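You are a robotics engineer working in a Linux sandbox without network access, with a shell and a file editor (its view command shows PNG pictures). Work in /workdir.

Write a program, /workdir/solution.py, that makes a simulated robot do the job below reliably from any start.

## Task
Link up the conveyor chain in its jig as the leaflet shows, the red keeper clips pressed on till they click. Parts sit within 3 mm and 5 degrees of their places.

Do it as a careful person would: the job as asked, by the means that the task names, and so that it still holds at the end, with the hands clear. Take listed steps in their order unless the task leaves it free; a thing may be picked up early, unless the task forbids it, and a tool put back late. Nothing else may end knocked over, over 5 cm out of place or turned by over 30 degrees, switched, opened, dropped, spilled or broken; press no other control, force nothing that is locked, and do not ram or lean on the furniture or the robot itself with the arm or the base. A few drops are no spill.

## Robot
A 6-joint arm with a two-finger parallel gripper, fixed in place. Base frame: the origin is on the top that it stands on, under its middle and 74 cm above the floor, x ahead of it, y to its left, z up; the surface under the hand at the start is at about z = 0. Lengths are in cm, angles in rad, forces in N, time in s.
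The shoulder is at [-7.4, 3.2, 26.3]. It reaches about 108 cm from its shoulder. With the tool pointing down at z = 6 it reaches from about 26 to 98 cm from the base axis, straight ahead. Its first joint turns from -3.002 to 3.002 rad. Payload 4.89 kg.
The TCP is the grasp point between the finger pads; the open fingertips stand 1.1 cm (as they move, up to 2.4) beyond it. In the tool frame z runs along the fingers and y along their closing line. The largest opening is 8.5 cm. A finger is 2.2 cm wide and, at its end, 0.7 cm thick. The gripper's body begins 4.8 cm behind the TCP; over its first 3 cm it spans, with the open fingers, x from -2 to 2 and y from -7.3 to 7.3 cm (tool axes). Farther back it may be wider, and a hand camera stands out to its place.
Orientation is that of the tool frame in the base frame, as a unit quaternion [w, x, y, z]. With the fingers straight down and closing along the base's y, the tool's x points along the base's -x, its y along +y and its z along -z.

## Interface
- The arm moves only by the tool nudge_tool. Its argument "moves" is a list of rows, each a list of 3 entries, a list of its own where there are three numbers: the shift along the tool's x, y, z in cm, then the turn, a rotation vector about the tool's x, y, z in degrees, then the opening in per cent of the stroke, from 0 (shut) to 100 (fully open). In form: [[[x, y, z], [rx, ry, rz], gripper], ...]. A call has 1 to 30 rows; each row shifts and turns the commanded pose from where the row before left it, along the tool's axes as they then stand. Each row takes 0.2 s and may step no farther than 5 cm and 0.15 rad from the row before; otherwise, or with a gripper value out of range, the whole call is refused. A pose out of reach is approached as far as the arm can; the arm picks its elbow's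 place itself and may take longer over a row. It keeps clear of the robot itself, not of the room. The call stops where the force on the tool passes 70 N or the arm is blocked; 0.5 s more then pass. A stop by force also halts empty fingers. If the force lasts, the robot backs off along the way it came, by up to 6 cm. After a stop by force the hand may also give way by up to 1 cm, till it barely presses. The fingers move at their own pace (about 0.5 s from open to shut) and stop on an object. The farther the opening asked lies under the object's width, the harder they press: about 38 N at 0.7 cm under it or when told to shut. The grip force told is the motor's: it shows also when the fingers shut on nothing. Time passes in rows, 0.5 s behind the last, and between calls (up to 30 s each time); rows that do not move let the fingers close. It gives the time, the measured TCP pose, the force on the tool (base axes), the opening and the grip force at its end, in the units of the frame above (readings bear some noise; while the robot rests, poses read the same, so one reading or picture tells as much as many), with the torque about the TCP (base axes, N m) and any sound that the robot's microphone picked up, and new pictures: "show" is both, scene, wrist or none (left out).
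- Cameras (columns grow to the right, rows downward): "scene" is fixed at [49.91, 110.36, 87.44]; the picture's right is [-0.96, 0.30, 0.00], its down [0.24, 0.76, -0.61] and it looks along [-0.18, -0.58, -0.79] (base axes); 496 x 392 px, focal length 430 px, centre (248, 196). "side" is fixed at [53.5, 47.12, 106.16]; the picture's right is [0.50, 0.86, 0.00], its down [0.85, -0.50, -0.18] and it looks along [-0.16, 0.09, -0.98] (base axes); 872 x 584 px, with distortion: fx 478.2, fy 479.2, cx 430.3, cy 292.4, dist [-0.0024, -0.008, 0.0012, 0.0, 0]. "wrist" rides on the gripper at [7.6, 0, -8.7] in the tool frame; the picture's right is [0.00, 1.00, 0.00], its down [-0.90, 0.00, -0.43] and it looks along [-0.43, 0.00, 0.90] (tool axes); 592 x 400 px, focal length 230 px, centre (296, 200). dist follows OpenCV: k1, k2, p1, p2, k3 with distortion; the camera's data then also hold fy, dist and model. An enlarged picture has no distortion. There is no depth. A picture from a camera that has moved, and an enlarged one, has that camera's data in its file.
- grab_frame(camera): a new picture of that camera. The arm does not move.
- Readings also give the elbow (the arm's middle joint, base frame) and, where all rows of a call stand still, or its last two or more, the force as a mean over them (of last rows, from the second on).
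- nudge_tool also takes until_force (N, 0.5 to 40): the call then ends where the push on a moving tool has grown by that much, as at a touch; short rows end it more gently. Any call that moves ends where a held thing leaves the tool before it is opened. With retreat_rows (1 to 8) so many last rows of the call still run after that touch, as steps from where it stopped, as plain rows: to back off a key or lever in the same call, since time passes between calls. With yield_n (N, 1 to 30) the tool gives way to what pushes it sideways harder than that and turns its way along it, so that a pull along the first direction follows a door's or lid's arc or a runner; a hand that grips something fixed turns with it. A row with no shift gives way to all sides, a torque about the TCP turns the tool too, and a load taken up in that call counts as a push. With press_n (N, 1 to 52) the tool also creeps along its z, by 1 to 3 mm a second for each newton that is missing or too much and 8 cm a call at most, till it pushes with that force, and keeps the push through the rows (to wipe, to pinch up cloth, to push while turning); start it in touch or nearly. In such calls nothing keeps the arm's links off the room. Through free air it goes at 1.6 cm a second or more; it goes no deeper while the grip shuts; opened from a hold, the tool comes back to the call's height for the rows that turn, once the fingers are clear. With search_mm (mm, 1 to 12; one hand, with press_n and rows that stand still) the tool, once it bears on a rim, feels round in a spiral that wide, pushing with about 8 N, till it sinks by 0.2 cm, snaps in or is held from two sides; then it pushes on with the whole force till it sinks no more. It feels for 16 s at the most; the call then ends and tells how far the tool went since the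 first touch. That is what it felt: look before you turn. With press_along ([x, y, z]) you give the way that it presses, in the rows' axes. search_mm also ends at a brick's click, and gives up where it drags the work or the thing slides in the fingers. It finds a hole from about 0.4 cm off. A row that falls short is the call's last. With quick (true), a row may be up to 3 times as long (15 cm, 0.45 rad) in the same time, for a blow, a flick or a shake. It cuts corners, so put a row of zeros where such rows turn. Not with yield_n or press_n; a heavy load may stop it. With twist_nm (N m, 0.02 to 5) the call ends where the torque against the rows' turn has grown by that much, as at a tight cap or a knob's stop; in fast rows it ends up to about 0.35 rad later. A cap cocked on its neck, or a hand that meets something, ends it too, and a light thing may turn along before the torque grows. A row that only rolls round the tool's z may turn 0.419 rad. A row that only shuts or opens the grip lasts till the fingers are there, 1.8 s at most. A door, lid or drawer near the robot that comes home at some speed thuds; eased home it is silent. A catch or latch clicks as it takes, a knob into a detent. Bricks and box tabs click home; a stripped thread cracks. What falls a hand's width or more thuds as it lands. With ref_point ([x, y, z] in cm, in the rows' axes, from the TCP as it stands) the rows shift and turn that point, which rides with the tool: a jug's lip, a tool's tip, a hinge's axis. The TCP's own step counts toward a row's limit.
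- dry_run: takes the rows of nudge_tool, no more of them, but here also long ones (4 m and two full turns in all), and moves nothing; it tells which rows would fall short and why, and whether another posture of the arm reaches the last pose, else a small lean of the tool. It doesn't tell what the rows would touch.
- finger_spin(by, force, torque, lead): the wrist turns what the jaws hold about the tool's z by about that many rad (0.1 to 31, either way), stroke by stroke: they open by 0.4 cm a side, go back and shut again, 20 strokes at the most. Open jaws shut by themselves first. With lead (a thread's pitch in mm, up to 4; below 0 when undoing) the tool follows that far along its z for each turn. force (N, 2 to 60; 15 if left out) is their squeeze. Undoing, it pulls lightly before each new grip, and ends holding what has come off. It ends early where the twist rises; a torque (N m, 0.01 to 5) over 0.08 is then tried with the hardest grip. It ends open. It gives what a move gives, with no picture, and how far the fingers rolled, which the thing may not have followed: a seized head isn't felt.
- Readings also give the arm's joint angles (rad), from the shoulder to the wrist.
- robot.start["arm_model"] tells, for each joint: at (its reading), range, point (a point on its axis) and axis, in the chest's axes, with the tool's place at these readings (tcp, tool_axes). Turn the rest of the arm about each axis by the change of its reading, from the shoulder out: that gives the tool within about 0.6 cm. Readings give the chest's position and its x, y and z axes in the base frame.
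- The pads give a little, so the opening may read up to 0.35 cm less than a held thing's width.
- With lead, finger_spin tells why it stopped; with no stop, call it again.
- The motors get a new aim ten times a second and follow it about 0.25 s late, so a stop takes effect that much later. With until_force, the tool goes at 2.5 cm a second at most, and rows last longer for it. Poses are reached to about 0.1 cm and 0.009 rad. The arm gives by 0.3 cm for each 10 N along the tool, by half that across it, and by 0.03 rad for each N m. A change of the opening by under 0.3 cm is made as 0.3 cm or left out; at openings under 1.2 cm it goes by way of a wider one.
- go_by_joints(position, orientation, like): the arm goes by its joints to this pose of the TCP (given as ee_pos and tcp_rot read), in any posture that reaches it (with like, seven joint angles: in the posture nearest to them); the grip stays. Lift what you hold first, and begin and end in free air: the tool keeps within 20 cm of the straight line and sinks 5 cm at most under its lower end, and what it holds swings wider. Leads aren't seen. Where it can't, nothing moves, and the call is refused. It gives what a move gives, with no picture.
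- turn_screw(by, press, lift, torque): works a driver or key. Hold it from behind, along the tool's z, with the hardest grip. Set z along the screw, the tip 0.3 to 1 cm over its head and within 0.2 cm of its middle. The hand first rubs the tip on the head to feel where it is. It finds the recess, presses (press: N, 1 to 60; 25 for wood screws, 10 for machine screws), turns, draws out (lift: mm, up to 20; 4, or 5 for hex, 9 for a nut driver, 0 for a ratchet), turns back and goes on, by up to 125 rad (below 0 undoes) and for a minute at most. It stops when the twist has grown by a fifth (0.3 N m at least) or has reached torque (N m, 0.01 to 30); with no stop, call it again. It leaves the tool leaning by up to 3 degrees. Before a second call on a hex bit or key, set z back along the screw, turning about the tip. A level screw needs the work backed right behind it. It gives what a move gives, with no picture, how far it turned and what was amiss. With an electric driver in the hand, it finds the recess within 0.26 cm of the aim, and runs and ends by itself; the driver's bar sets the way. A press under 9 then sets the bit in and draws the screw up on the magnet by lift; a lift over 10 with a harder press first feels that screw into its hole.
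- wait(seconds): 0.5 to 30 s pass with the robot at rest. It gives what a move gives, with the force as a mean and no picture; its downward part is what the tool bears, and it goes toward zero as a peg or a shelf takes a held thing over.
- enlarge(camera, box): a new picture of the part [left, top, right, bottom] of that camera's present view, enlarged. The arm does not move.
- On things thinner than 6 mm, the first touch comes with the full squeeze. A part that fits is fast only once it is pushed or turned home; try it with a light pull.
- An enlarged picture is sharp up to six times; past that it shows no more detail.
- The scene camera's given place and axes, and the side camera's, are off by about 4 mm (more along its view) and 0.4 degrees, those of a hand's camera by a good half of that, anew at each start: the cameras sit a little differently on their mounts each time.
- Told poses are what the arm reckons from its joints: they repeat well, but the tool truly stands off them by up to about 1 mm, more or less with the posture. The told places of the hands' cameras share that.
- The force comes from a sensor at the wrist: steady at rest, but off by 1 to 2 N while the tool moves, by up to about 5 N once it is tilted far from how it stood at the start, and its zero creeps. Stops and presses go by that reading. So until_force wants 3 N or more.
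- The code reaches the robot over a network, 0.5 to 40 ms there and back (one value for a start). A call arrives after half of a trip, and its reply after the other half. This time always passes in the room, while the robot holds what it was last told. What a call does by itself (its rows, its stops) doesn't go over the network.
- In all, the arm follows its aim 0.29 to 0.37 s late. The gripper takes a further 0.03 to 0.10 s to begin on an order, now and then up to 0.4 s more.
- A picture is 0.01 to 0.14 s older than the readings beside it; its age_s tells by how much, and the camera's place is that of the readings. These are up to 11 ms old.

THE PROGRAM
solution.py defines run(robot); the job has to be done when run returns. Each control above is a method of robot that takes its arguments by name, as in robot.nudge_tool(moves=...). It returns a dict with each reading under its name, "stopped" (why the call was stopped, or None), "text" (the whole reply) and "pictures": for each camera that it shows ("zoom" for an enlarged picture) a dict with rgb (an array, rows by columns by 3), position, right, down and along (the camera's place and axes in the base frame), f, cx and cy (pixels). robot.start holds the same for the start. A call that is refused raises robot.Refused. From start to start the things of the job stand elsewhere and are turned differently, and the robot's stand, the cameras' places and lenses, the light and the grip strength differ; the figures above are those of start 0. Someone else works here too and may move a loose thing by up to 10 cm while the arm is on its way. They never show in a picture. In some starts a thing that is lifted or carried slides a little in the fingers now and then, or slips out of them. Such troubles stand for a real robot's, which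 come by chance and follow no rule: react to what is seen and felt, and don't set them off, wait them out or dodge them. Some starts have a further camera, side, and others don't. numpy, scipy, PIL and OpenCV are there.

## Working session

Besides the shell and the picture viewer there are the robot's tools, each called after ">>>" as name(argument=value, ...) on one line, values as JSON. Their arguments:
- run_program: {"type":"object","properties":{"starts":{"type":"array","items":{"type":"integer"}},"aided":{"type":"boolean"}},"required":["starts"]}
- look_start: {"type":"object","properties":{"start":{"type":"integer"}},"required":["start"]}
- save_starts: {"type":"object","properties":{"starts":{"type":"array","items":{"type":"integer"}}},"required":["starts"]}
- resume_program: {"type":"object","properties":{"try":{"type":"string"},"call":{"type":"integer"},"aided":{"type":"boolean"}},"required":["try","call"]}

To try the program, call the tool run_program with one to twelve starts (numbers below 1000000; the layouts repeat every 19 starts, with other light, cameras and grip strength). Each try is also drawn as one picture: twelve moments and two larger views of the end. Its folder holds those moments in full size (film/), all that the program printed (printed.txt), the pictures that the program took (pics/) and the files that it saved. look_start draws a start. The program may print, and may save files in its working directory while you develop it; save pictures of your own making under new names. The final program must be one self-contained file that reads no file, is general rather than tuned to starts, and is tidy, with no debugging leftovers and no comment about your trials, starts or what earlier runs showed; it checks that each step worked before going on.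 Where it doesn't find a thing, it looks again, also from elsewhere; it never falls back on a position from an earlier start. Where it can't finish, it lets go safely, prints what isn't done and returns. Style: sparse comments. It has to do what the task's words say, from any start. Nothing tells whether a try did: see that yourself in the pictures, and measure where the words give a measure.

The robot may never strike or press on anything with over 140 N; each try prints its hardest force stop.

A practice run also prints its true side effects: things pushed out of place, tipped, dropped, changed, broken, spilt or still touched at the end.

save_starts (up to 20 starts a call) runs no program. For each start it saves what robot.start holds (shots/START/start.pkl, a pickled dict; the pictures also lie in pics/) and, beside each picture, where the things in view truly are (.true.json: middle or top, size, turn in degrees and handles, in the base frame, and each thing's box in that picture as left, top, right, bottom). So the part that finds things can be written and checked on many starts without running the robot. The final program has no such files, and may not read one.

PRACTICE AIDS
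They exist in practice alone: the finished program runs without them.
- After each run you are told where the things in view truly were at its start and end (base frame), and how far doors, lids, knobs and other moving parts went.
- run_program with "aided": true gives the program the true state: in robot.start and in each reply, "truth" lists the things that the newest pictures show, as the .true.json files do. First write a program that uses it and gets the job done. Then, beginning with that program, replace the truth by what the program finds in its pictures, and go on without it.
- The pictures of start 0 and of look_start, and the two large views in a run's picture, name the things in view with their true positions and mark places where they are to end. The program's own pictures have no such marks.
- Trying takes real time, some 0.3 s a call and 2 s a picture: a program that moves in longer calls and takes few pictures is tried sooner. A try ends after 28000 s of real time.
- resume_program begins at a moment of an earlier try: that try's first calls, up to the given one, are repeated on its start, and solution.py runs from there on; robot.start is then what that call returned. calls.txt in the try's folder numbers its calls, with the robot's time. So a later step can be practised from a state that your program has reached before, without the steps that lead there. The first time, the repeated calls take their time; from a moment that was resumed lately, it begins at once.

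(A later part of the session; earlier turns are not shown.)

```bash
cd /workdir && md5sum solution.py && ls && wc -l src/*.py && cat src/h_job.py
```

```text
1409937e49754d4855d79c3c1e879ace  solution.py
build.py
dev.py
ed.py
ev.sh
exp1.py
exp2.py
exp3.py
exp4.py
exp5.py
exp6.py
exp7.py
exp8.py
fake.py
fit2.py
fitgeom.py
lib0.py
log.txt
mont.py
old
pics
runs
shots
show.sh
solution.py
src
start0
t1.py
t10.py
t11.py
t12.py
t13.py
t14.py
t15.py
t16.py
t17.py
t18.py
t19.py
t2.py
t20.py
t21.py
t22.py
t23.py
t24.py
t25.py
t26.py
t27.py
t28.py
t29.py
t3.py
t30.py
t31.py
t32.py
t33.py
t34.py
t35.py
t36.py
t37.py
t38.py
t39.py
t4.py
t40.py
t41.py
t42.py
t5.py
t6.py
t7.py
t8.py
t9.py
tmp
util.py
  207 src/a_geom.py
  182 src/b_parts.py
  207 src/c_pic.py
  151 src/d_find.py
  116 src/e_stray.py
  212 src/f_arm.py
  154 src/g_bench.py
  675 src/h_job.py
   30 src/z_debug.py
 1934 total


# ---------------------------------------------------------------- ways to hold a part

LEANS = np.radians([0, -10, 10, -16, 16, -22, 22, -28, 28, -35, 35, -42, 42])
MOST_LEAN = 0.8
# G is the part's pose in the hand. A direct grasp is one in which the part can be fitted.
Grasp = namedtuple("Grasp", "part G width cost direct opening slide", defaults=(0.0, None))


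def way_out(H):
    """The steepest way up that runs between the pads."""
    way = UP - H[2, 1] * H[:3, 1]
    return way / norm(way)


def backed(H, distance):
    return pose(*distance * way_out(H)) @ H


def grips_on(part):
    """The usual grips for a part that lies about flat: the fingertips' pose on it, the width and the cost."""
    for grip in part.kind.grips if tilt_of(part.T) < 0.5 else []:
        for yaw, lean in product((grip.yaw, grip.yaw + np.pi), LEANS):
            tips = leaning(grip.x, grip.y, grip.height + 1.1 * abs(np.sin(lean)), yaw, lean)
            yield tips, grip.width, grip.cost + 3 * abs(lean)


def pinches_on(part):
    """The same for any attitude: the fingers close across one of the part's pieces, or across them all."""
    shape = part.kind.shape
    pieces = np.array(shape.boxes)
    groups = [(group[:, 0].min(0), group[:, 1].max(0)) for group in (pieces, pieces[-len(shape.rounds):])]
    for low, high in np.unique(np.round([*pieces, *groups], 2), axis=0):
        for turn, width in zip(([0, 0, np.pi / 2], [0, 0, 0], [np.pi / 2, 0, 0]), high - low):
            for side, lean in product((0, np.pi), np.radians(np.arange(0, 360, 15))):
                middle = turned(turn, (low + high) / 2) @ leaning(0, 0, 0, side, lean)
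                slant = tilt_of(part.T @ middle)
                if slant > MOST_LEAN or width > STROKE - 0.5:
                    continue
                askew = min(tilt_of(T) for T in equals(part.kind, inv(middle)))
                for x, depth in product((0, -0.7, 0.7, -1.5, 1.5, -2.4, 2.4),
                                        (1.2, 0.8, 0.45, 0.15, -0.2, -0.7, -1.4, -2.2)):
                    tips = middle @ pose(x, 0, -depth)
                    off = norm(apply(tips, (0, 0, 1)) - shape.middle)
                    yield tips, width, 1 + slant + 3 * max(askew - 0.7, 0) + 0.4 * off


def bite(shape, G, width):
    """How far from their tips both pads bear on the part, opposite each other; 0 if they don't."""
    x, z = (v.ravel() for v in np.meshgrid(np.arange(-0.8, 0.9, 0.2), np.arange(0.28, 3, 0.2)))
    inside = np.all([gaps(apply(inv(G), np.c_[x, 0 * x + side * (width / 2 - 0.08), z - tip_depth(width)]),
                          shape.solids) < 0 for side in (-1, 1)], 0)
    return z[inside].mean() if inside.sum() >= 3 else 0.0


def set_down(kind, G, opening):
    """The hand's pose that sets a part down at the origin, as near to flat as it can lean, and the part's."""
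    G = min(equals(kind, G), key=tilt_of)
    axis = rotvec_of(turning(G[:3, 2], UP)) / max(tilt_of(G), 1e-6)
    for lean in np.linspace(min(tilt_of(G), 0.95), 0, 12):
        R = turned(lean * axis)
        foot = apply(R @ G, kind.shape.corners)[:, 2].min()
        tips = min(apply(R, np.vstack(hand_hulls(width)))[:, 2].min() for width in (opening, max(opening - 1.4, 0)))
        if tips > foot - 1.0:
            break
    H = pose(*-apply(R @ G, kind.shape.middle)[:2], -min(foot, tips - 0.1)) @ R
    return H, H @ G


# ---------------------------------------------------------------- the job

TRAVEL_HEIGHT = 6.5


class Fitter:
    def __init__(self, robot):
        self.robot = robot
        self.arm = Arm(robot)
        self.bench = None
        self.held = None
        self.held_width = 0.0
        self.last_place = None
        self.failed = []
        self.upsets = []

    # ---- getting about

    def outline(self, width=None):
        """Points on the hand and on what it holds, in the hand's frame."""
        points = hand_points(round(width or self.arm.opening, 1), 1.2)
        if self.held:
            points = np.vstack([points, apply(self.held.T, self.held.kind.shape.corners[::4])])
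        return points

    def clearance(self, poses, points):
        """How far the arm keeps from the leaflet, the wall, the stand and the work; below 0 out of reach."""
        poses = np.array(poses)
        margin, roll, wrist, elbow = self.arm.posture(poses)
        fixtures = self.bench.fixtures()
        clear = np.min([20 * margin, 200 * (2.95 - abs(roll)), gaps(wrist, fixtures).min(1) - 6,
                        wrist[..., 2].min(1) - 13, gaps(elbow, self.bench.backdrop()).min(1) - 7.5], 0)
        for i in np.flatnonzero(clear > -1):
            clear[i] = min(clear[i], gaps(apply(poses[i], points), fixtures).min())
        return clear

    def allowed(self, poses, points, room=1.0):
        return self.clearance(poses, points) > room

    def route(self, B):
        """Poses that lead to B clear of everything, or None."""
        A, points = self.arm.aim, self.outline()
        floor = min([TRAVEL_HEIGHT] + [apply(H, points)[:, 2].min() for H in (A, B)]) - 0.7
        detours = [[]] + [[raised(A, dz), raised(B, dz)] for dz in (3, 10)]
        for y, z in (-3, 16), (-15, 16), (-15, 35):
            hub = apply(self.bench.jig, (0, y, z))
            turns = [self.upright_at(hub, H) for H in (A, B)]
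            detours += [turns[:1], turns[1:], turns, [raised(A, 10)] + turns + [raised(B, 10)]]
        for room in 2.0, 0.7, min(self.clearance([A], points)[0] - 0.3, 0.0):
            for detour in detours:
                poses = self.arm.swing([A] + detour + [B])
                if (self.allowed(poses, points, room).all()
                        and min(apply(H, points)[:, 2].min() for H in poses) > floor and self.arm.reaches(poses)):
                    return poses
        return None

    def upright_at(self, place, like):
        """An upright pose at the place with the last joint as it stands in another pose."""
        H = pose(*place)
        return pose(*place, self.arm.posture(H)[1] - np.clip(self.arm.posture(like)[1], -2.8, 2.8))

    def travel(self, H):
        """Returns whether there was a way to the pose."""
        poses = self.route(H)
        if poses:
            self.arm.run(poses)
        return bool(poses)

    def camera_over(self, place, height, yaw, pitch=0.0):
        """The hand's pose that puts the camera this high over a place, with the place in plain view."""
        H = leaning(0, 0, 0, yaw, pitch)
        ray = H[:3, :3] @ (0.2, 0, -1)
        H[:3, 3] = place + ray * height / ray[2] - (H @ self.arm.mount)[:3, 3]
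        return H

    def go_to_any(self, poses):
        """Travels to the first of the poses that can be reached. Returns whether there was one."""
        return any(self.allowed([H], self.outline(), 2.0)[0] and self.travel(H) for H in poses)

    def view_from(self, place, height, yaws, pitches=(0,)):
        return self.go_to_any(self.camera_over(place, height, yaw, pitch) for pitch in pitches for yaw in yaws)

    # ---- learning the bench

    def find_jig(self):
        arm = self.arm
        pictures = [Picture(p) for p in self.robot.start["pictures"].values()]
        for roll in 0.0, -2.0, 2.0, None:
            for guess in guess_jig(pictures):
                jig = best_fit(pictures, JIG, guess, 2.5, 0.08, 0.5)
                if max(evidence(picture, JIG, jig) for picture in pictures) > 22:
                    self.bench = Bench(jig, best_fit(pictures, LEAFLET, jig @ pose(2, 22), 12, 0.2, 0.7))
                    return
            if roll is not None:
                H = pose(*arm.aim[:3, 3] + 2 * UP)
                arm.run(arm.swing([arm.aim, H @ pose(yaw=arm.posture(H)[1] - roll)]))
                pictures += [arm.look(), Picture(self.robot.grab_frame(camera="scene")["pictures"]["scene"])]
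        raise Stuck("the jig is nowhere to be seen")

    def calibrate(self):
        bench, arm = self.bench, self.arm
        pictures = []
        for turn, x, pitch in ((-2.6, 0, 0), (-1.7, -6, 0.35), (-0.9, 6, -0.3),
                               (0.2, 0, 0.3), (1.3, 6, 0), (2.2, -6, -0.3)):
            yaws = arm.bearing(bench.jig[:3, 3]) + turn + np.array([0, 0.3, -0.3])
            if self.view_from(apply(bench.jig, (x, 1.5, JIG_TOP)), 22, yaws, (pitch, pitch / 2, 0)):
                pictures.append(arm.look(apply(bench.jig, JIG.corners)))
                dbg_picture(self, pictures[-1], "cal")  #DBG
        if len(pictures) < 2:
            raise Stuck("the hand can't get a view of the jig")
        jig = best_fit(pictures, JIG, bench.jig, 2.5, 0.06, 0.3)
        jig = refine(pictures, JIG, jig, [1, 1, 0.1, 0, 0, 0.05], 0.35, [0.25] * 3 + [0.005] * 3)
        if joint_support(pictures, JIG, jig)[0] < 0.4:
            raise Stuck("the hand's pictures don't agree on the jig")
        bench.jig = jig
        arm.correction = inv(pictures[0].told) @ pictures[0].T
        self.last_place = bench.jig[:3, 3]
        dbg("calibrated", bench.jig[:3, 3], np.degrees(yaw_of(bench.jig)), arm.correction[:3, 3], np.degrees(rotvec_of(arm.correction)), [round(support(p, JIG, bench.jig)[0], 2) for p in pictures])  #DBG

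    def explore(self, near, spread, height):
        """Takes in and yields pictures that between them cover the top, first of all near a place."""
        arm, bench = self.arm, self.bench
        fixtures, fingers = bench.fixtures(), hand_solids(arm.width)
        cells = apply(bench.jig, [(x, y, 0) for x in range(-48, 52, 3) for y in range(-42, 34, 3)])
        reach = norm(cells[:, :2] - arm.axis[:2])
        cells = cells[(reach > 12) & (reach < 104) & (gaps(cells, fixtures) > 0)]
        views = np.array([self.camera_over(place, height, yaw) for place in [near, *cells[::11]]
                          for yaw in np.radians(np.arange(0, 360, 60))])
        views = views[self.allowed(views, self.outline(), 2.0)]

        def covered(H):
            camera = H @ arm.mount
            eye = camera[:3, 3]
            return (arm.lens.inside(arm.lens.pixels(apply(inv(camera), cells)), 1000 / height)
                    & (norm(cells[:, :2] - eye[:2]) < 0.95 * height) & ~hidden(cells, eye, fixtures)
                    & ~hidden(cells, eye, moved(fingers, H), -30 / height))

        covers = np.array([covered(H) for H in views])
        worth = np.exp(-norm(cells - near) / spread)
        while (useful := covers @ np.sign(worth) > 1).any():
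            way = norm(views[:, :3, 3] - arm.aim[:3, 3])
            i = np.argmax(useful * (covers @ worth) / (200 + way))
            if self.go_to_any([views[i]]):
                worth[covers[i]] = 0
                picture = arm.look()
                dbg_picture(self, picture, "survey")  #DBG
                bench.update(picture, 1.1 * height)
                yield picture
            covers[i] = False

    def survey(self):
        for _ in islice(self.explore(apply(self.bench.jig, (3, -4, 0)), 30, 38), 10):
            if not any(map(self.bench.missing, KINDS)):
                break
        dbg("survey", len(self.bench.loose), [(p.kind.name, p.centre[:2].round(1).tolist()) for p in self.bench.loose])  #DBG

    def search(self, place):
        """Looks for the missing parts around a place, in slanting pictures from three sides."""
        pictures = []
        place = np.r_[place[:2], self.bench.jig[2, 3] + 2]
        around = place + np.c_[hull_of([(0, 0, 13)], 12), np.zeros(12)]
        for turn in -2.1, 0, 2.1:
            yaws = self.arm.bearing(place) + turn + np.array([0, 0.35, -0.35, 0.7, -0.7])
            if self.view_from(place, 22, yaws, (-0.25, -0.1, 0.1, 0.5)):
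                pictures.append(self.arm.look(around))
                dbg_picture(self, pictures[-1], "close", place=place)  #DBG
        if len(pictures) > 1:
            self.bench.search(pictures, place)

    def hunt(self, kind):
        """Looks for a part of the kind: where it was lost, then all over the top, then closely all round."""
        bench, lost = self.bench, self.last_place
        self.search(lost)
        if bench.missing(kind):
            for part in bench.loose:
                part.detail = 0.0
            for _ in self.explore(lost, 10, 26):
                if not bench.missing(kind):
                    return
        places = apply(bench.jig, [(x, y, 0) for x in range(-28, 43, 14) for y in (-24, -11, 2, 14)])
        for place in sorted(places, key=lambda p: norm(p - lost))[:10]:
            if bench.missing(kind):
                self.search(place)

    # ---- picking up

    def seats(self, step, G):
        """The part's poses in its seat that the hand can bring it to, with the part at G in the hand."""
        seat = self.bench.seat(step)
        seats = [seat, seat @ pose(yaw=np.pi)] if step.kind.symmetric else [seat]
        points = hand_points(6.0, 1.2)
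        seats = [T for T in seats if self.allowed([T @ inv(G), raised(T, 6) @ inv(G)], points).all()]
        return sorted(seats, key=lambda T: abs(self.arm.posture(T @ inv(G))[1]))

    def grasps(self, part, step):
        """The grasps on a part, cheapest first, whether or not there is room for them."""
        options, roll = [], self.arm.posture(self.arm.aim)[1]
        for tips, width, cost in chain(grips_on(part), pinches_on(part) if part.stray else []):
            G = inv(tips @ pose(z=tip_depth(width)))
            H = part.T @ inv(G)
            direct = not part.stray and cost < 1 and tilt_of(G) < 0.01 and bool(self.seats(step, G))
            cost += 0.05 * abs(self.arm.posture(H)[1] - roll) + 2 * (not direct)
            cost += sum(1.5 for F in self.failed if norm(F[:3, 3] - H[:3, 3]) < 1.2 and np.trace(inv(F) @ H) > 3.96)
            options.append(Grasp(part, G, width, cost, direct))
        return sorted(options, key=lambda option: option.cost)

    def best_grasp(self, part, step):
        """The cheapest grasp with room for the fingers, or None."""
        clutter, slide = self.bench.clutter(part.centre, part), self.bench.way_free(part)
        best = None
        for option in self.grasps(part, step):
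            if best and best.cost < option.cost:
                break
            H, width = part.T @ inv(option.G), option.width
            depth = bite(part.kind.shape, option.G, width) if part.stray else 1.0
< truncated lines 368-445 >
...t.T) < 0.2:
                touches.append((apply(part.T, (0, *part.kind.face)) + 0.4 * UP, shift, True))
            for (tips, stroke, on_top), lean, yaw in product(touches, LEANS, np.radians(np.arange(0, 360, 30))):
                H = leaning(*tips, yaw, lean) @ pose(z=tip_depth(0) + 1.1 * np.tan(abs(lean)))
                path = [backed(H, 7), H, *line(H, pose(*stroke) @ H, 2)]
                if (all(norm(F[:3, 3] - path[-1][:3, 3]) > 1.5 for F in self.failed)
                        and self.allowed(path, hand, 0.2).all() and gaps(apply(H, hand), part.solids).min() > 0.2
                        and all(gaps(apply(P, hand), clutter).min() > 0 for P in path)):
                    yield path, on_top

    def push(self, part, step):
        """Returns whether there was a way to shift the part."""
        arm = self.arm
        arm.opening = 0
        for (over, first, *_, last), on_top in self.pushes(part, step):
            self.failed.append(last)
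            if self.travel(over):
                dbg("  DRAG", part.kind.name, part.centre, last[:3, 3] - first[:3, 3], np.degrees(tilt_of(first)), on_top)  #DBG
                if on_top:
                    arm.feel(backed(first, -0.9), 5, 0.2)
                    arm.follow([raised(arm.aim, -0.25)] * 2, touching=True)
                    arm.feel(last @ inv(first) @ arm.aim, 15, 0.5)
                elif not arm.feel(first, 5, 0.3):
                    arm.feel(last, 8, 0.5)
                self.rise()
                return True
        return False

    def pick(self, grasp):
        arm, part = self.arm, grasp.part
        dbg("pick", part.kind.name, "STRAY" * part.stray, part.centre, np.degrees(yaw_of(part.T)), "w", grasp.width, "cost", grasp.cost, "open", grasp.opening, "direct", grasp.direct, "lean", np.degrees(tilt_of(part.T @ inv(grasp.G))), "askew", np.degrees(tilt_of(grasp.G)), "slide", grasp.slide)  #DBG
        H = part.T @ inv(grasp.G)
        self.bench.forget(part)
        self.failed.append(H)
        arm.opening = grasp.opening
        arm.move(self.above(grasp))
        if not arm.feel(backed(H, 0.6), 5, 0.3):
            arm.settle()
            # A thin plate is only caught with the fingertips down on what it lies on.
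            arm.feel(backed(H, -0.4 if part.kind in PLATES else 0), 3.5, 0.1)
        if arm.hand[2, 3] > H[2, 3] + 0.25:
            raise Stuck("the fingers met something on the way down")
        if part.kind in PLATES:
            # The fingertips reach farther as they close.
            arm.follow([backed(arm.aim, 0.7 * (tip_depth(grasp.width) - tip_depth(grasp.opening)))] * 2, touching=True)
        arm.set_opening(max(grasp.width - 0.1, 1.25))
        arm.set_opening(max(grasp.width - 1.0, 0))
        dbg("  gripped", arm.width, arm.now["grasp_force"], "off", (inv(H) @ arm.hand)[:3, 3], arm.now["wrist_force"])  #DBG
        if not max(grasp.width - 0.4, 0.15) < arm.width < grasp.width + (0.6 if part.stray else 0.25):
            arm.set_opening(grasp.opening)
            raise Stuck("the grip missed")
        self.held, self.held_width = Part(part.kind, grasp.G), arm.width
        if part.stray:
            free = pose(*grasp.slide + 0.1 * UP) @ arm.aim
            if arm.feel(free, 10, 0.3) or arm.feel(raised(free, 3.5), 10, 0.3):
                self.let_go()
                raise Stuck("it is caught")
        self.failed.pop()
        arm.move(pose(*grasp.slide) @ self.above(grasp), 1.5)
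        self.check_hold()

    def holding(self):
        return self.held and self.arm.width > max(self.held_width - 0.4, 0.15)

    def check_hold(self):
        if not self.holding():
            raise Stuck("the held thing left the fingers")

    def rise(self):
        H = self.arm.aim
        lowest = apply(H, self.outline())[:, 2].min()
        self.arm.move(backed(H, max(TRAVEL_HEIGHT - lowest, 0.5) / way_out(H)[2]), 1.5)

    def let_go(self, spare=0.9):
        self.last_place = apply(self.arm.hand, self.held.centre)
        self.arm.set_opening(self.held_width + spare)
        self.held = None
        self.rise()

    def look_at_held(self, also=()):
        """Measures how the part lies in the hand. Returns the picture, which holds these points too."""
        arm, kind = self.arm, self.held.kind
        self.check_hold()
        corners = apply(arm.hand @ self.held.T, kind.shape.corners)
        picture = arm.look(np.vstack([corners - 1, corners + 1, *also]))
        dbg_picture(self, picture, "sight")  #DBG
        G = locate_held(picture.within(arm.hand), kind.shape, self.held.T)
        dbg("  SLID" if norm(G[:3, 3] - self.held.T[:3, 3]) > 0.25 or norm(rotvec_of(G @ inv(self.held.T))) > 0.03 else "  in hand", G[:3, 3] - self.held.T[:3, 3], np.degrees(rotvec_of(G @ inv(self.held.T))), "share", support(picture.within(arm.hand), kind.shape, G)[0])  #DBG
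        self.held = Part(kind, G)
        return picture.behind(moved(self.held.solids, arm.hand))

    def free_spots(self):
        """Places on the top within easy reach, the roomiest and nearest first."""
        arm, bench = self.arm, self.bench
        spots = [apply(bench.jig, (x, y, 0)) for x in range(-30, 31, 3) for y in range(-27, -11, 3)]

        def cost(spot):
            room = min([14] + [norm(part.centre[:2] - spot[:2]) for part in bench.loose])
            return 0.1 * norm(spot - arm.aim[:3, 3]) - room + 0.1 * norm(spot - bench.jig[:3, 3])

        return sorted((spot for spot in spots if 42 < norm(spot[:2] - arm.axis[:2]) < 78), key=cost)

    def park(self):
        """Sets the held part down on a free spot, as flat as can be, where it can be taken to be fitted."""
        arm, bench, kind = self.arm, self.bench, self.held.kind
        step = next(step for step in STEPS if step.kind is kind and step not in bench.done)
        self.look_at_held()
        opening = min(self.held_width + 1.4, STROKE)
        down, T = set_down(kind, self.held.T, opening)
        for spot, turn in product(self.free_spots()[:20], (0, 0.8, -0.8, 1.6, -1.6, 2.4, -2.4, np.pi)):
            yaw = yaw_of(arm.aim @ inv(down)) + arm.bearing(spot) - arm.bearing(arm.aim[:3, 3]) + turn
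            H = pose(*spot, yaw) @ down
            over = backed(H, TRAVEL_HEIGHT / way_out(H)[2])
            part = Part(kind, pose(*spot, yaw + yaw_of(T)) @ pose(*-kind.shape.middle[:2]))
            if not (self.allowed([H, over], self.outline()).all()
                    and gaps(apply(H, hand_points(round(opening, 1), 1.2)), bench.clutter(spot)[1:]).min() > 1
                    and getattr(self.best_grasp(part, step), "direct", False) and self.travel(over)):
                continue
            self.check_hold()
            arm.move(backed(H, 3))
            arm.feel(backed(H, -0.4 if T[2, 3] < 0.05 else 0), 4, 0.25)
            dbg("  parked", spot, "dz", arm.hand[2, 3] - H[2, 3], "lean", np.degrees(tilt_of(H)), "tilt", np.degrees(tilt_of(T)), "drop", Part(kind, T).foot)  #DBG
            if tilt_of(T) < 0.2 and Part(kind, T).foot < 0.5:
                bench.loose.append(part)
            return self.let_go(1.4)
        raise Stuck("no free spot")

    # ---- fitting

    def sight(self, seat):
        """Measures the held part and the work around its seat in one picture. Returns the hand's pose at the seat."""
        bench = self.bench
        around = apply(seat, np.c_[box(-7, 7, -3.5, 4.5), np.full(4, JIG_TOP - seat[2, 3])])
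        picture = self.look_at_held([around]).within(bench.jig)
        assembly = bench.assembly(seat[:3, 3])
        error = refine([picture], assembly, np.eye(4), [0.1, 0.1, 0, 0, 0, 0], 0.1)
        dbg("  jig error", error[:3, 3], "share", support(picture, assembly, error)[0])  #DBG
        return bench.jig @ error @ inv(bench.jig) @ seat @ inv(self.held.T)

    def insert(self, H, rise, slack):
        """Lowers the hand to H, feeling round where the part bears too early. Returns whether it got there."""
        arm = self.arm
        arm.line_up(raised(H, rise + 0.3))
        dbg("  lined up", (inv(H) @ arm.hand)[:3, 3])  #DBG
        for _ in range(2):
            arm.feel(raised(arm.aim, H[2, 3] - arm.aim[2, 3] - 0.35), 5)
            dbg("  down", (inv(H) @ arm.hand)[:3, 3], arm.now["wrist_force"])  #DBG
            if arm.hand[2, 3] - H[2, 3] > slack:
                arm.follow([arm.aim] * 3, press_n=8, search_mm=3)
                dbg("  search", (inv(H) @ arm.hand)[:3, 3], arm.now["wrist_force"])  #DBG
            self.check_hold()
            if arm.hand[2, 3] - H[2, 3] < slack:
                return True
        return False

    def fit(self, step):
        arm = self.arm
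        for seat in self.seats(step, self.held.T):
            if self.travel(raised(seat, TRAVEL_HEIGHT - step.seat) @ inv(self.held.T)):
                break
        else:
            raise Stuck("the seat is out of reach in this grip")
        rise = step.entry - step.seat
        for _ in range(4):
            arm.move(raised(seat, rise + 1.2) @ inv(self.held.T), 1.0)
            if self.insert(self.sight(seat), rise, 0.4 if step.kind is CLIP else 0.25):
                break
            dbg("  RETRY")  #DBG
            arm.move(raised(arm.aim, 0.5), 0.5)
        else:
            raise Stuck("it won't go in")
        if step.kind is CLIP and not self.clicked():
            arm.feel(raised(arm.aim, -1.5), 28, 0.1)
        self.let_go()
        if not self.confirm(step):
            raise Stuck("it is not in its seat")

    def clicked(self):
        return "snap" in self.arm.heard

    def press_clip(self, step):
        """Presses on the middle of a clip with the fingers shut."""
        arm, seat = self.arm, self.bench.seat(step)
        dbg("  PRESS")  #DBG
        arm.set_opening(0)
        over = raised(seat, CLIP.face[1] + tip_depth(0) + 2)
        if self.go_to_any(over @ pose(yaw=turn) for turn in (0, np.pi, np.pi / 2, -np.pi / 2)):
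            arm.feel(raised(arm.aim, -3.6), 35, 0.1)
            self.rise()

    def confirm(self, step):
        """Notes the step as done if its part is in its seat. Returns whether it is."""
        seated = self.shows_seated(step)
        if step.kind is CLIP and not (seated and self.clicked()):
            self.press_clip(step)
            seated = self.shows_seated(step) or self.clicked()
        if seated:
            self.bench.forget(Part(step.kind, self.bench.seat(step)))
            self.bench.done.append(step)
            if step.kind is CLIP: dbg("  heard", self.arm.heard or "NOTHING")  #DBG
            self.arm.heard = ""
        return seated

    def shows_seated(self, step):
        seat = self.bench.seat(step)
        corners = apply(seat, step.kind.shape.corners)
        picture = self.arm.look(corners, 0.7)
        dbg_picture(self, picture, "check", pitches=step.pitches)  #DBG
        if self.bench.seated(picture, step):
            return True
        for turn in 0, np.pi:
            yaws = yaw_of(seat) + turn + np.array([1.2, 1.9, 0.6, 2.5])
            if self.view_from(corners.mean(0), 19, yaws):
                picture = self.arm.look(corners, 0.7)
                dbg_picture(self, picture, "check", pitches=step.pitches)  #DBG
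                if self.bench.seated(picture, step):
                    return True
        return False

    def review(self):
        """Looks at the parts fitted where something went wrong. Returns whether they all still sit right."""
        for step in self.bench.uncovered():
            seat = self.bench.seat(step)[:3, 3]
            if any(norm(seat[:2] - place[:2]) < 9 for place in self.upsets) and not self.shows_seated(step):
                dbg("  UNSEATED", step.kind.name, step.pitches)  #DBG
                self.bench.done.remove(step)
                self.last_place = seat
                return False
        self.upsets = []
        return True

    # ---- the whole job

    def advance(self, step):
        """Does one thing toward the step: fits its part, lays one ready, or clears a stray away."""
        bench = self.bench
        if bench.missing(step.kind):
            self.hunt(step.kind)
        if any(part.kind is step.kind and apart(part.kind, part.T, bench.seat(step)) < 0.7
               for part in bench.loose) and self.confirm(step):
            return
        if not any(part.stray for part in bench.loose) and not self.review():
            return
        grasp = self.approach(step)
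        self.pick(grasp)
        if grasp.part.stray:
            self.upsets.append(grasp.part.centre)
        if grasp.direct:
            self.fit(step)
        else:
            self.park()

    def recover(self):
        """Gets the hand up and empty."""
        if self.held and not self.holding():
            # The fall lies a few rows back.
            self.last_place = apply(self.arm.trail[0], self.held.centre)
            self.held = None
            self.upsets.append(self.last_place)
        self.upsets.append(self.arm.hand[:3, 3])
        self.rise()
        if self.held:
            self.park()

    def work(self):
        self.find_jig()
        self.arm.set_opening(0)
        self.calibrate()
        self.survey()
        attempts, troubled = Counter(), False
        while left := [step for step in STEPS if step not in self.bench.done]:
            step = left[0]
            attempts[STEPS.index(step)] += 1
            if attempts[STEPS.index(step)] > 16:
                raise Stuck("too many attempts")
            try:
                if troubled:
                    self.recover()
                troubled = False
                dbg("=====", step.kind.name, step.pitches)  #DBG
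                self.advance(step)
            except Exception as trouble:
                print(f"{step.kind.name}: {trouble}".split(";")[0])
                if not isinstance(trouble, Stuck): dbg("CRASH", __import__("traceback").format_exc())  #DBG
                dbg("TROUBLE", step.kind.name, trouble, "hand", self.arm.hand[:3, 3], "jig", apply(inv(self.bench.jig), self.arm.hand[:3, 3]))  #DBG
                troubled = True

    def withdraw(self):
        """Leaves the hand empty and clear of the work."""
        arm = self.arm
        try:
            self.recover()
        except Stuck:
            if self.held:
                arm.feel(raised(arm.aim, -apply(arm.aim, self.outline())[:, 2].min()), 4, 0.25)
                self.let_go()
        if self.bench:
            self.go_to_any(raised(arm.aim, dz) for dz in (8, 4))


def run(robot):
    fitter = Fitter(robot)
    for stage in fitter.work, fitter.withdraw:
        try:
            stage()
        except Exception as trouble:
            print(f"Stopped: {trouble}")
            dbg("CRASH", __import__("traceback").format_exc())  #DBG
    left = [step for step in STEPS if not fitter.bench or step not in fitter.bench.done]
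    for step in left:
        print(f"Not done: the {step.kind.name} at {step.pitches} pitches from the jig's middle")
    if not left:
        print("The chain is linked up and its three clips are on.")
```

```bash
cd /workdir && sed -n 280,375p src/h_job.py; cat src/f_arm.py
```

```text
        best = None
        for option in self.grasps(part, step):
            if best and best.cost < option.cost:
                break
            H, width = part.T @ inv(option.G), option.width
            depth = bite(part.kind.shape, option.G, width) if part.stray else 1.0
            if not depth or gaps(apply(H, hand_points(round(width + 0.2, 1), 0.35)), part.solids).min() < -0.02:
                continue
            room = self.clearance([H, self.above(option)], hand_points(round(width + 1, 1), 1.2)).min()
            if room < 0.2:
                continue
            for spare, cost in [(0.7, 0)] if part.kind in PLATES and width > 1 else [(1.6, 0), (1.0, 0.2), (0.6, 0.6)]:
                opening = np.clip(width + spare, 1.25, STROKE)
                points = apply(H, hand_points(round(opening, 1), 0.35))
                points = points[points[:, 2] < part.centre[2] + 6]
                out = way_out(H)
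                gap = min(gaps(points, part.solids).min() + 0.1,
                          *(gaps(points + d, clutter).min() for d in (0.25 * out, 1.75 * out, 0.25 * out + slide)))
                cost += option.cost + 20 * max(0.28 - gap, 0) + 3 * max(1.2 - room, 0) + 5 * max(0.7 - depth, 0)
                if gap > 0.05 and not (best and best.cost <= cost):
                    best = option._replace(cost=cost, opening=opening, slide=slide)
        return best

    def choose(self, step):
        """The grasp to make next: strays are cleared first, from the top down."""
        for part in sorted((part for part in self.bench.loose if part.stray), key=lambda part: -part.centre[2]):
            if grasp := self.best_grasp(part, step):
                return grasp
        grasps = [self.best_grasp(part, step) for part in self.bench.loose if part.kind is step.kind and not part.stray]
        seat = self.bench.seat(step)[:3, 3]
        return min(filter(None, grasps), key=lambda g: g.cost + 0.01 * norm(g.part.centre - seat), default=None)

    def above(self, grasp):
        H = grasp.part.T @ inv(grasp.G)
        return backed(H, (max(TRAVEL_HEIGHT - grasp.part.foot, 4.0) + grasp.part.stray) / way_out(H)[2])

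    def approach(self, step):
        """Brings the open hand over a part. Returns the grasp as seen afresh from there."""
        arm, bench = self.arm, self.bench
        for _ in range(4):
            grasp = self.choose(step)
            if not grasp:
                for part in bench.loose:
                    if part.kind is step.kind:
                        bench.forget(part)
                        self.last_place = part.centre
                        if self.push(part, step):
                            break
                raise Stuck("none found that can be picked up")
            self.last_place = grasp.part.centre
            arm.opening = grasp.opening
            if not self.travel(self.above(grasp)):
                self.failed.append(grasp.part.T @ inv(grasp.G))
                continue
            if grasp.part.stray:
                return grasp
            picture = arm.look()
            dbg_picture(self, picture, "pick")  #DBG
            bench.forget(grasp.part)
            if all(norm(part.centre - grasp.part.centre) > 4 for part in bench.update(picture, 16)):
                dbg("  UNRECOGNISED", step.kind.name, grasp.part.centre)  #DBG
                bench.recheck([picture], [grasp.part])
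            seen = [part for part in bench.loose if part.kind is step.kind
                    and norm(part.centre - grasp.part.centre) < 1.5]
            if not seen: dbg("NOT WHERE IT WAS", step.kind.name, grasp.part.centre)  #DBG
            if not seen and bench.missing(step.kind):
                raise Stuck("it is no longer where it was")
            grasp = seen and self.best_grasp(seen[0], step)
            if grasp and norm(rotvec_of(self.above(grasp) @ inv(arm.aim))) < 0.3:
                return grasp
        raise Stuck("no steady look at it")

    def pushes(self, part, step):
        """Ways to shift a part to where it can be gripped: the shut hand's path, and whether it bears on top."""
        clutter, hand = self.bench.clutter(part.centre) + self.bench.fixtures(), hand_points(0.0, 1.2)
        corners = apply(part.T, part.kind.shape.corners) - part.centre
        for shift in sorted(disc(10, 2.5), key=norm)[5:]:
            if not (part.passes(np.linspace(0 * shift, shift, 12), clutter)
                    and self.best_grasp(Part(part.kind, pose(*shift) @ part.T, stray=part.stray), step)):
                continue
            way = shift / norm(shift)
            x, y, _ = part.centre + ((corners @ way).min() - 1.8) * way
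            touches = [((x, y, part.foot + 0.2), shift + 1.5 * way, False)]
            if tilt_of(part.T) < 0.2:
                touches.append((apply(part.T, (0, *part.kind.face)) + 0.4 * UP, shift, True))
            for (tips, stroke, on_top), lean, yaw in product(touches, LEANS, np.radians(np.arange(0, 360, 30))):
                H = leaning(*tips, yaw, lean) @ pose(z=tip_depth(0) + 1.1 * np.tan(abs(lean)))
                path = [backed(H, 7), H, *line(H, pose(*stroke) @ H, 2)]
                if (all(norm(F[:3, 3] - path[-1][:3, 3]) > 1.5 for F in self.failed)
                        and self.allowed(path, hand, 0.2).all() and gaps(apply(H, hand), part.solids).min() > 0.2
                        and all(gaps(apply(P, hand), clutter).min() > 0 for P in path)):
                    yield path, on_top

    def push(self, part, step):
        """Returns whether there was a way to shift the part."""
        arm = self.arm


# ---------------------------------------------------------------- the arm
# The hand's frame is the tool's turned upright: z from the fingertips toward the wrist,
# y along the closing line, the camera on its -x side.

FLIP = np.diag([-1.0, 1.0, -1.0, 1.0])
STROKE = 8.55


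def tip_depth(width):
    """How far the fingertips stand beyond the TCP."""
    return np.interp(width, [0, 1.3, 2.3, 3.43, 4.73, 6.0, 6.8, 7.72, 8.52],
                     [2.39, 2.44, 2.43, 2.34, 2.17, 1.91, 1.7, 1.39, 1.11])


def hand_hulls(width):
    """The corners of the hand's convex pieces."""
    y, z = width / 2, -tip_depth(width)
    hulls = []
    for side in -1, 1:
        for profile, half in (
                ([(y, z), (y + 0.66, z), (y, z + 3.8), (y + 0.66, z + 3.8)], 1.1),
                ([(y + 0.6, z + 0.6), (y + 1.35, z + 0.6), (y + 0.6, z + 3.8), (y + 1.4, z + 3.8)], 0.8),
                ([(y, z + 3.8), (y + 1.4, z + 3.3), (y + 3.1, z + 4), (y + 3.2, z + 5),
                  (7, 7.5), (6.8, 10), (0.7, 8)], 1.9)):
            hulls.append([(x, side * a, b) for a, b in profile for x in (-half, half)])
    for xs, half, zs in (((-2, 2), 3.8, (4.8, 8)), ((-3.8, 3.8), 3.8, (7, 19)),
                         ((3.8, 5.5), 1.8, (8.5, 14.5)), ((-10, -6.2), 1.5, (7.8, 12))):
        hulls.append([(x, side * half, b) for x in xs for side in (-1, 1) for b in zs])
    return [np.array(h, float) for h in hulls]


def hand_solids(width):
    """What may stand in the hand camera's view."""
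    return [hull_solid(corners) for corners in hand_hulls(width)[:-1]]


@lru_cache(200)
def hand_points(width, spacing):
    """Points on the hand: this far apart on the fingers, three times as far on its body."""
    points = []
    for corners in hand_hulls(width):
        step = spacing * (1 if corners[:, 2].min() < 1 else 3)
        lines = np.vstack([np.linspace(a, b, int(norm(b - a) / step) + 2)
                           for i, a in enumerate(corners) for b in corners[:i]])
        points += [corners, lines[np.unique(np.round(lines / step), axis=0, return_index=True)[1]]]
    return np.vstack(points)


def line(A, B, step=3.5):
    """Poses after A up to B, close enough together for one row each."""
    twist, shift = rotvec_of(B @ inv(A)), B[:3, 3] - A[:3, 3]
    n = max(1, int(np.ceil(max(norm(shift) / step, norm(twist) / 0.13))))
    return [stepped(A, np.r_[shift, twist] * i / n) for i in range(1, n + 1)]


def leaning(x, y, z, yaw, pitch=0.0):
    return pose(x, y, z, yaw) @ turned([0, pitch, 0])


class Stuck(Exception):
    """Something went wrong that another attempt may mend."""


class Arm:
    def __init__(self, robot):
        self.robot = robot
        self.now = robot.start
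        self.axis = np.array(robot.start["arm_model"]["point"][0]) + robot.start["chest position"]
        self.aim = self.hand
        self.opening = self.width
        self.heard = ""
        self.trail = [self.aim]
        self.correction = np.eye(4)
        self.mount = inv(self.hand) @ Picture(robot.start["pictures"]["wrist"]).told
        self.lens = Picture(robot.start["pictures"]["wrist"])

    @property
    def hand(self):
        w, x, y, z = self.now["tcp_rot"]
        return turned(Rotation.from_quat([x, y, z, w]).as_rotvec(), self.now["ee_pos"]) @ FLIP

    @property
    def width(self):
        return self.now["width"]

    def bearing(self, point):
        return np.arctan2(point[1] - self.axis[1], point[0] - self.axis[0])

    def posture(self, H):
        """For hand poses: the margin of reach, the last joint's angle, points in the wrist and in the elbow."""
        up = H[..., :3, 2]
        wrist = H[..., :3, 3] + 24.2 * up
        d = wrist - self.axis
        first = np.arctan2(d[..., 1], d[..., 0]) - np.arcsin(13.35 / np.maximum(norm(d[..., :2]), 13.4))
        left = np.stack([-np.sin(first), np.cos(first), 0 * first], -1)
        ahead = np.cross(left, up)
        ahead /= norm(ahead)[..., None]
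        bend = wrist - 10 * ahead
        reach = bend - 13.35 * left - self.axis
        span = norm(reach)[..., None]
        along = np.minimum((42.5 ** 2 - 39.2 ** 2 + span ** 2) / (2 * span), 42.5)
        elbow = self.axis + (along * reach + np.sqrt(42.5 ** 2 - along ** 2) * np.cross(reach, left)) / span
        x = H[..., :3, 0]
        roll = -np.arctan2((x * np.cross(up, ahead)).sum(-1), (x * ahead).sum(-1))
        # The forearm meets the stand's post where the first joint passes -1.87.
        margin = np.min([span[..., 0] - 16, 80.6 - span[..., 0], norm(d[..., :2]) - 22, 10 * (first + 1.87)], 0)
        return (margin, roll, np.stack([wrist - 4 * up, wrist, bend, bend - 7 * left, bend - 12 * left], -2),
                np.stack([(elbow + self.axis + reach) / 2, elbow - left, elbow + 17 * left], -2))

    def swing(self, stations):
        """Poses through the stations, going round the base and never past the last joint's stop."""
        values = []
        for H in stations:
            d = H[:3, 3] - self.axis
            angles = Rotation.from_matrix(H[:3, :3]).as_euler("ZYX")
            bearing = self.bearing(H[:3, 3])
            near = bearing - 0.3 - self.posture(H)[1]
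            values.append(np.r_[norm(d[:2]), bearing, H[2, 3], near + wrap(angles[0] - near), angles[1:]])
        poses = []
        for a, b in zip(values, values[1:]):
            d = abs(b - a)
            length = norm(d[:3] * (1, max(a[0], b[0]), 1))
            n = int(np.ceil(max(length / 3.5, d[3:].sum() / 0.135, 1)))
            for r, bearing, z, *angles in np.linspace(a, b, n + 1)[np.r_[1:n + 1, n]]:
                place = self.axis[0] + r * np.cos(bearing), self.axis[1] + r * np.sin(bearing), z
                poses.append(turned(Rotation.from_euler("ZYX", angles).as_rotvec(), place))
        return poses

    def rows(self, poses):
        rows, before = [], self.aim @ FLIP
        for H in poses:
            step = inv(before) @ H @ FLIP
            rows.append([step[:3, 3].tolist(), np.degrees(rotvec_of(step)).tolist(),
                         float(np.clip(100 * self.opening / STROKE, 0, 100))])
            before = H @ FLIP
        return rows

    def reaches(self, poses):
        some = np.unique(np.linspace(0, len(poses) - 1, 30).round().astype(int))
        return "fall short" not in self.robot.dry_run(moves=self.rows([poses[i] for i in some]))["text"]

    def follow(self, poses, touching=False, **options):
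        """Runs one row for each pose. Returns why it stopped early, or None."""
        for i in range(0, len(poses), 30):
            part = poses[i:i + 30]
            begin = self.aim
            self.now = self.robot.nudge_tool(moves=self.rows(part), **options)
            stopped = self.now["stopped"] or ("out of reach" if "out of reach" in self.now["text"] else None)
            self.heard += str(self.now.get("heard", ""))
            dbg_call(self, part, options)  #DBG
            reached = np.argmin([norm(H[:3, 3] - self.hand[:3, 3]) for H in part])
            self.trail = (self.trail + list(part[:reached + 1]))[-4:]
            if stopped and "row's line" in stopped:
                path = np.array([begin] + list(part))
                fine = np.linspace(path[:-1], path[1:], 30).reshape(-1, 4, 4)
                self.aim = turned(rotvec_of(min(path, key=lambda H: norm(H[:3, 3] - self.hand[:3, 3]))),
                                  min(fine[:, :3, 3], key=lambda p: norm(p - self.hand[:3, 3])))
            elif stopped or "press_n" in options:
                self.aim = self.hand
            else:
                self.aim = part[-1].copy()
                if not touching:
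                    self.settle()
            if stopped:
                return stopped
        return None

    def settle(self):
        """In free air the measured pose tells where the commanded one lies."""
        error = self.hand[:3, 3] - self.aim[:3, 3]
        twist = rotvec_of(self.hand @ inv(self.aim))
        self.aim = stepped(self.aim, np.r_[(1.0 if norm(error) > 0.1 else 0.7) * error,
                                           (1.0 if norm(twist) > 0.02 else 0.3) * twist])

    def run(self, poses):
        if stopped := self.follow(poses):
            raise Stuck(stopped)

    def move(self, H, step=3.5):
        self.run(line(self.aim, H, step) + [H])

    def line_up(self, H, tolerance=0.035):
        """Comes down to a pose in free air in short steps, each of which mends the last one's error."""
        for dz in 0.3, 0.15, 0, 0.15, 0:
            self.move(raised(H, dz), 0.8)
            if dz < 0.2 and norm(self.hand[:2, 3] - H[:2, 3]) < tolerance:
                break

    def feel(self, H, force, step=0.15):
        """Moves toward H till the push grows by the force. Returns whether it did."""
        stopped = self.follow(line(self.aim, H, step), touching=True, until_force=force)
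        if stopped and "as much as was asked" not in stopped:
            raise Stuck(stopped)
        return bool(stopped)

    def set_opening(self, width):
        self.opening = min(width, STROKE)
        return self.follow([self.aim] * 3, touching=True)

    def look(self, points=None, zoom=1.0):
        """A picture from the hand camera; with points, enlarged to just hold them."""
        size = self.lens.size
        corner, span = np.zeros(2), size.astype(float)
        if points is not None:
            uv = self.lens.pixels(apply(inv(self.hand @ self.mount @ self.correction), points))
            low, high = np.clip(uv.min(0), 0, size), np.clip(uv.max(0), 0, size)
            span = size * np.clip(((high - low) / size).max() / zoom, 1 / 6, 1)
            corner = np.clip((low + high - span) / 2, 0, size - span)
        reply = self.robot.enlarge(camera="wrist", box=np.r_[corner, corner + span].tolist())
        return Picture(reply["pictures"]["zoom"], self.correction, moved(hand_solids(self.width), self.hand))
```

```bash
cd /workdir && ls runs | tail -30; ls runs/032_start210; cat runs/032_start210/printed.txt; tail -120 runs/032_start210/calls.txt | cut -c1-200; cat exp6.py; cat build.py
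```

```text
026_start106
026_start107
026_start108
026_start109
026_start110
026_start111
027_start106
027_start111
028_start106
028_start111
029_start112
029_start113
029_start114
029_start115
029_start116
030_start101
030_start113
031_start113
032_start200
032_start201
032_start202
032_start203
032_start204
032_start205
032_start206
032_start207
032_start208
032_start209
032_start210
032_start211
calls.txt
film
film.png
pics
printed.txt
solution.py
roller link: stopped in row 5: the held thing left the tool
roller link: no free spot
roller link: no free spot
roller link: no free spot
roller link: no free spot
roller link: no free spot
roller link: no free spot
roller link: no free spot
roller link: no free spot
roller link: no free spot
roller link: no free spot
roller link: no free spot
roller link: no free spot
roller link: no free spot
roller link: no free spot
roller link: no free spot
Stopped: too many attempts
Not done: the roller link at 3 pitches from the jig's middle
Not done: the vee carrier at -2 pitches from the jig's middle
Not done: the vee carrier at 2 pitches from the jig's middle
Not done: the narrow side plate at 0 pitches from the jig's middle
Not done: the wide side plate at -2 pitches from the jig's middle
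Not done: the wide side plate at 2 pitches from the jig's middle
Not done: the keeper clip at 0 pitches from the jig's middle
Not done: the keeper clip at -2 pitches from the jig's middle
Not done: the keeper clip at 2 pitches from the jig's middle
126 225.3 s nudge_tool
127 226.3 s nudge_tool
128 227.3 s nudge_tool
129 228.3 s nudge_tool
130 229.3 s nudge_tool
131 235.9 s nudge_tool
132 237.4 s nudge_tool
133 239.0 s nudge_tool
134 239.0 s enlarge
135 240.3 s dry_run
136 243.1 s nudge_tool
137 243.1 s enlarge
138 245.5 s nudge_tool
139 250.1 s nudge_tool
140 251.9 s nudge_tool
141 253.3 s nudge_tool
142 254.8 s nudge_tool
143 256.6 s nudge_tool
144 256.6 s dry_run
145 258.8 s nudge_tool
146 259.8 s nudge_tool
147 259.8 s enlarge
148 261.4 s nudge_tool
149 262.4 s nudge_tool
150 263.4 s nudge_tool
151 264.4 s nudge_tool
152 271.2 s nudge_tool
153 272.6 s nudge_tool
154 274.2 s nudge_tool
155 274.2 s enlarge
156 275.4 s dry_run
157 279.0 s nudge_tool
158 279.0 s enlarge
159 281.7 s nudge_tool
160 286.3 s nudge_tool
161 288.1 s nudge_tool
162 289.5 s nudge_tool
163 290.9 s nudge_tool
164 292.8 s nudge_tool
165 292.8 s dry_run
166 296.6 s nudge_tool
167 297.6 s nudge_tool
168 297.6 s enlarge
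169 299.1 s nudge_tool
170 300.1 s nudge_tool
171 301.1 s nudge_tool
172 302.1 s nudge_tool
173 308.7 s nudge_tool
174 310.1 s nudge_tool
175 311.8 s nudge_tool
176 311.8 s enlarge
177 312.5 s dry_run
178 316.9 s nudge_tool
179 316.9 s enlarge
180 320.0 s nudge_tool
181 324.6 s nudge_tool
182 326.8 s nudge_tool
183 328.2 s nudge_tool
184 329.6 s nudge_tool
185 331.5 s nudge_tool
186 331.5 s enlarge
187 332.1 s dry_run
188 333.7 s nudge_tool
189 334.7 s nudge_tool
190 334.7 s dry_run
191 337.5 s nudge_tool
192 337.5 s enlarge
193 337.5 s dry_run
194 340.6 s nudge_tool
195 340.6 s enlarge
196 340.6 s dry_run
197 343.6 s nudge_tool
198 343.6 s enlarge
199 366.4 s dry_run
200 370.0 s nudge_tool
201 371.0 s nudge_tool
202 376.4 s nudge_tool
203 378.2 s nudge_tool
204 379.7 s nudge_tool
205 381.1 s nudge_tool
206 381.9 s nudge_tool
207 384.9 s nudge_tool
208 386.3 s nudge_tool
209 386.3 s enlarge
210 388.1 s nudge_tool
211 388.1 s enlarge
212 389.7 s nudge_tool
213 389.7 s enlarge
214 391.3 s nudge_tool
215 391.3 s enlarge
216 392.9 s nudge_tool
217 392.9 s enlarge
218 394.3 s nudge_tool
219 394.3 s enlarge
220 395.9 s nudge_tool
221 395.9 s enlarge
222 397.5 s nudge_tool
223 397.6 s enlarge
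224 399.0 s nudge_tool
225 399.1 s enlarge
226 400.5 s nudge_tool
227 400.5 s enlarge
228 402.1 s nudge_tool
229 402.1 s enlarge
230 403.7 s nudge_tool
231 403.7 s enlarge
232 405.3 s nudge_tool
233 405.3 s enlarge
234 407.0 s nudge_tool
235 407.0 s enlarge
236 408.6 s nudge_tool
237 408.6 s enlarge
238 410.1 s nudge_tool
239 410.2 s enlarge
240 417.3 s nudge_tool
241 423.9 s nudge_tool
242 425.3 s nudge_tool
243 427.1 s nudge_tool
244 427.1 s dry_run
245 428.6 s nudge_tool
import pickle as _p
DONE=10
_run = run
def run(robot):
    class R:
        def __getattr__(s, k): return getattr(robot, k)
    r = R(); r.start = dict(robot.start)
    if "arm_model" not in r.start:
        r.start["arm_model"] = _p.load(open("/workdir/shots/3/start.pkl", "rb"))["arm_model"]
    r.start["pictures"] = {c: robot.grab_frame(camera=c)["pictures"][c] for c in ("scene", "wrist")}
    fj = Fitter.find_jig
    def find_jig(self):
        fj(self); self.bench.done = list(STEPS[:DONE])
    Fitter.find_jig = find_jig
    _run(r)
import glob,sys,re
final='final' in sys.argv
out=''
for f in sorted(glob.glob('/workdir/src/[a-z]_*.py')):
    if final and 'z_debug' in f: continue
    s=open(f).read()
    if final: s=''.join(l for l in s.splitlines(True) if '#DBG' not in l)
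    out+=s
for f in sys.argv[1:]:
    if f.endswith('.py'): out+='\n'+open(f).read()
compile(out,'solution.py','exec')
open('/workdir/solution.py','w').write(out)
print(out.count('\n'),'lines')
```

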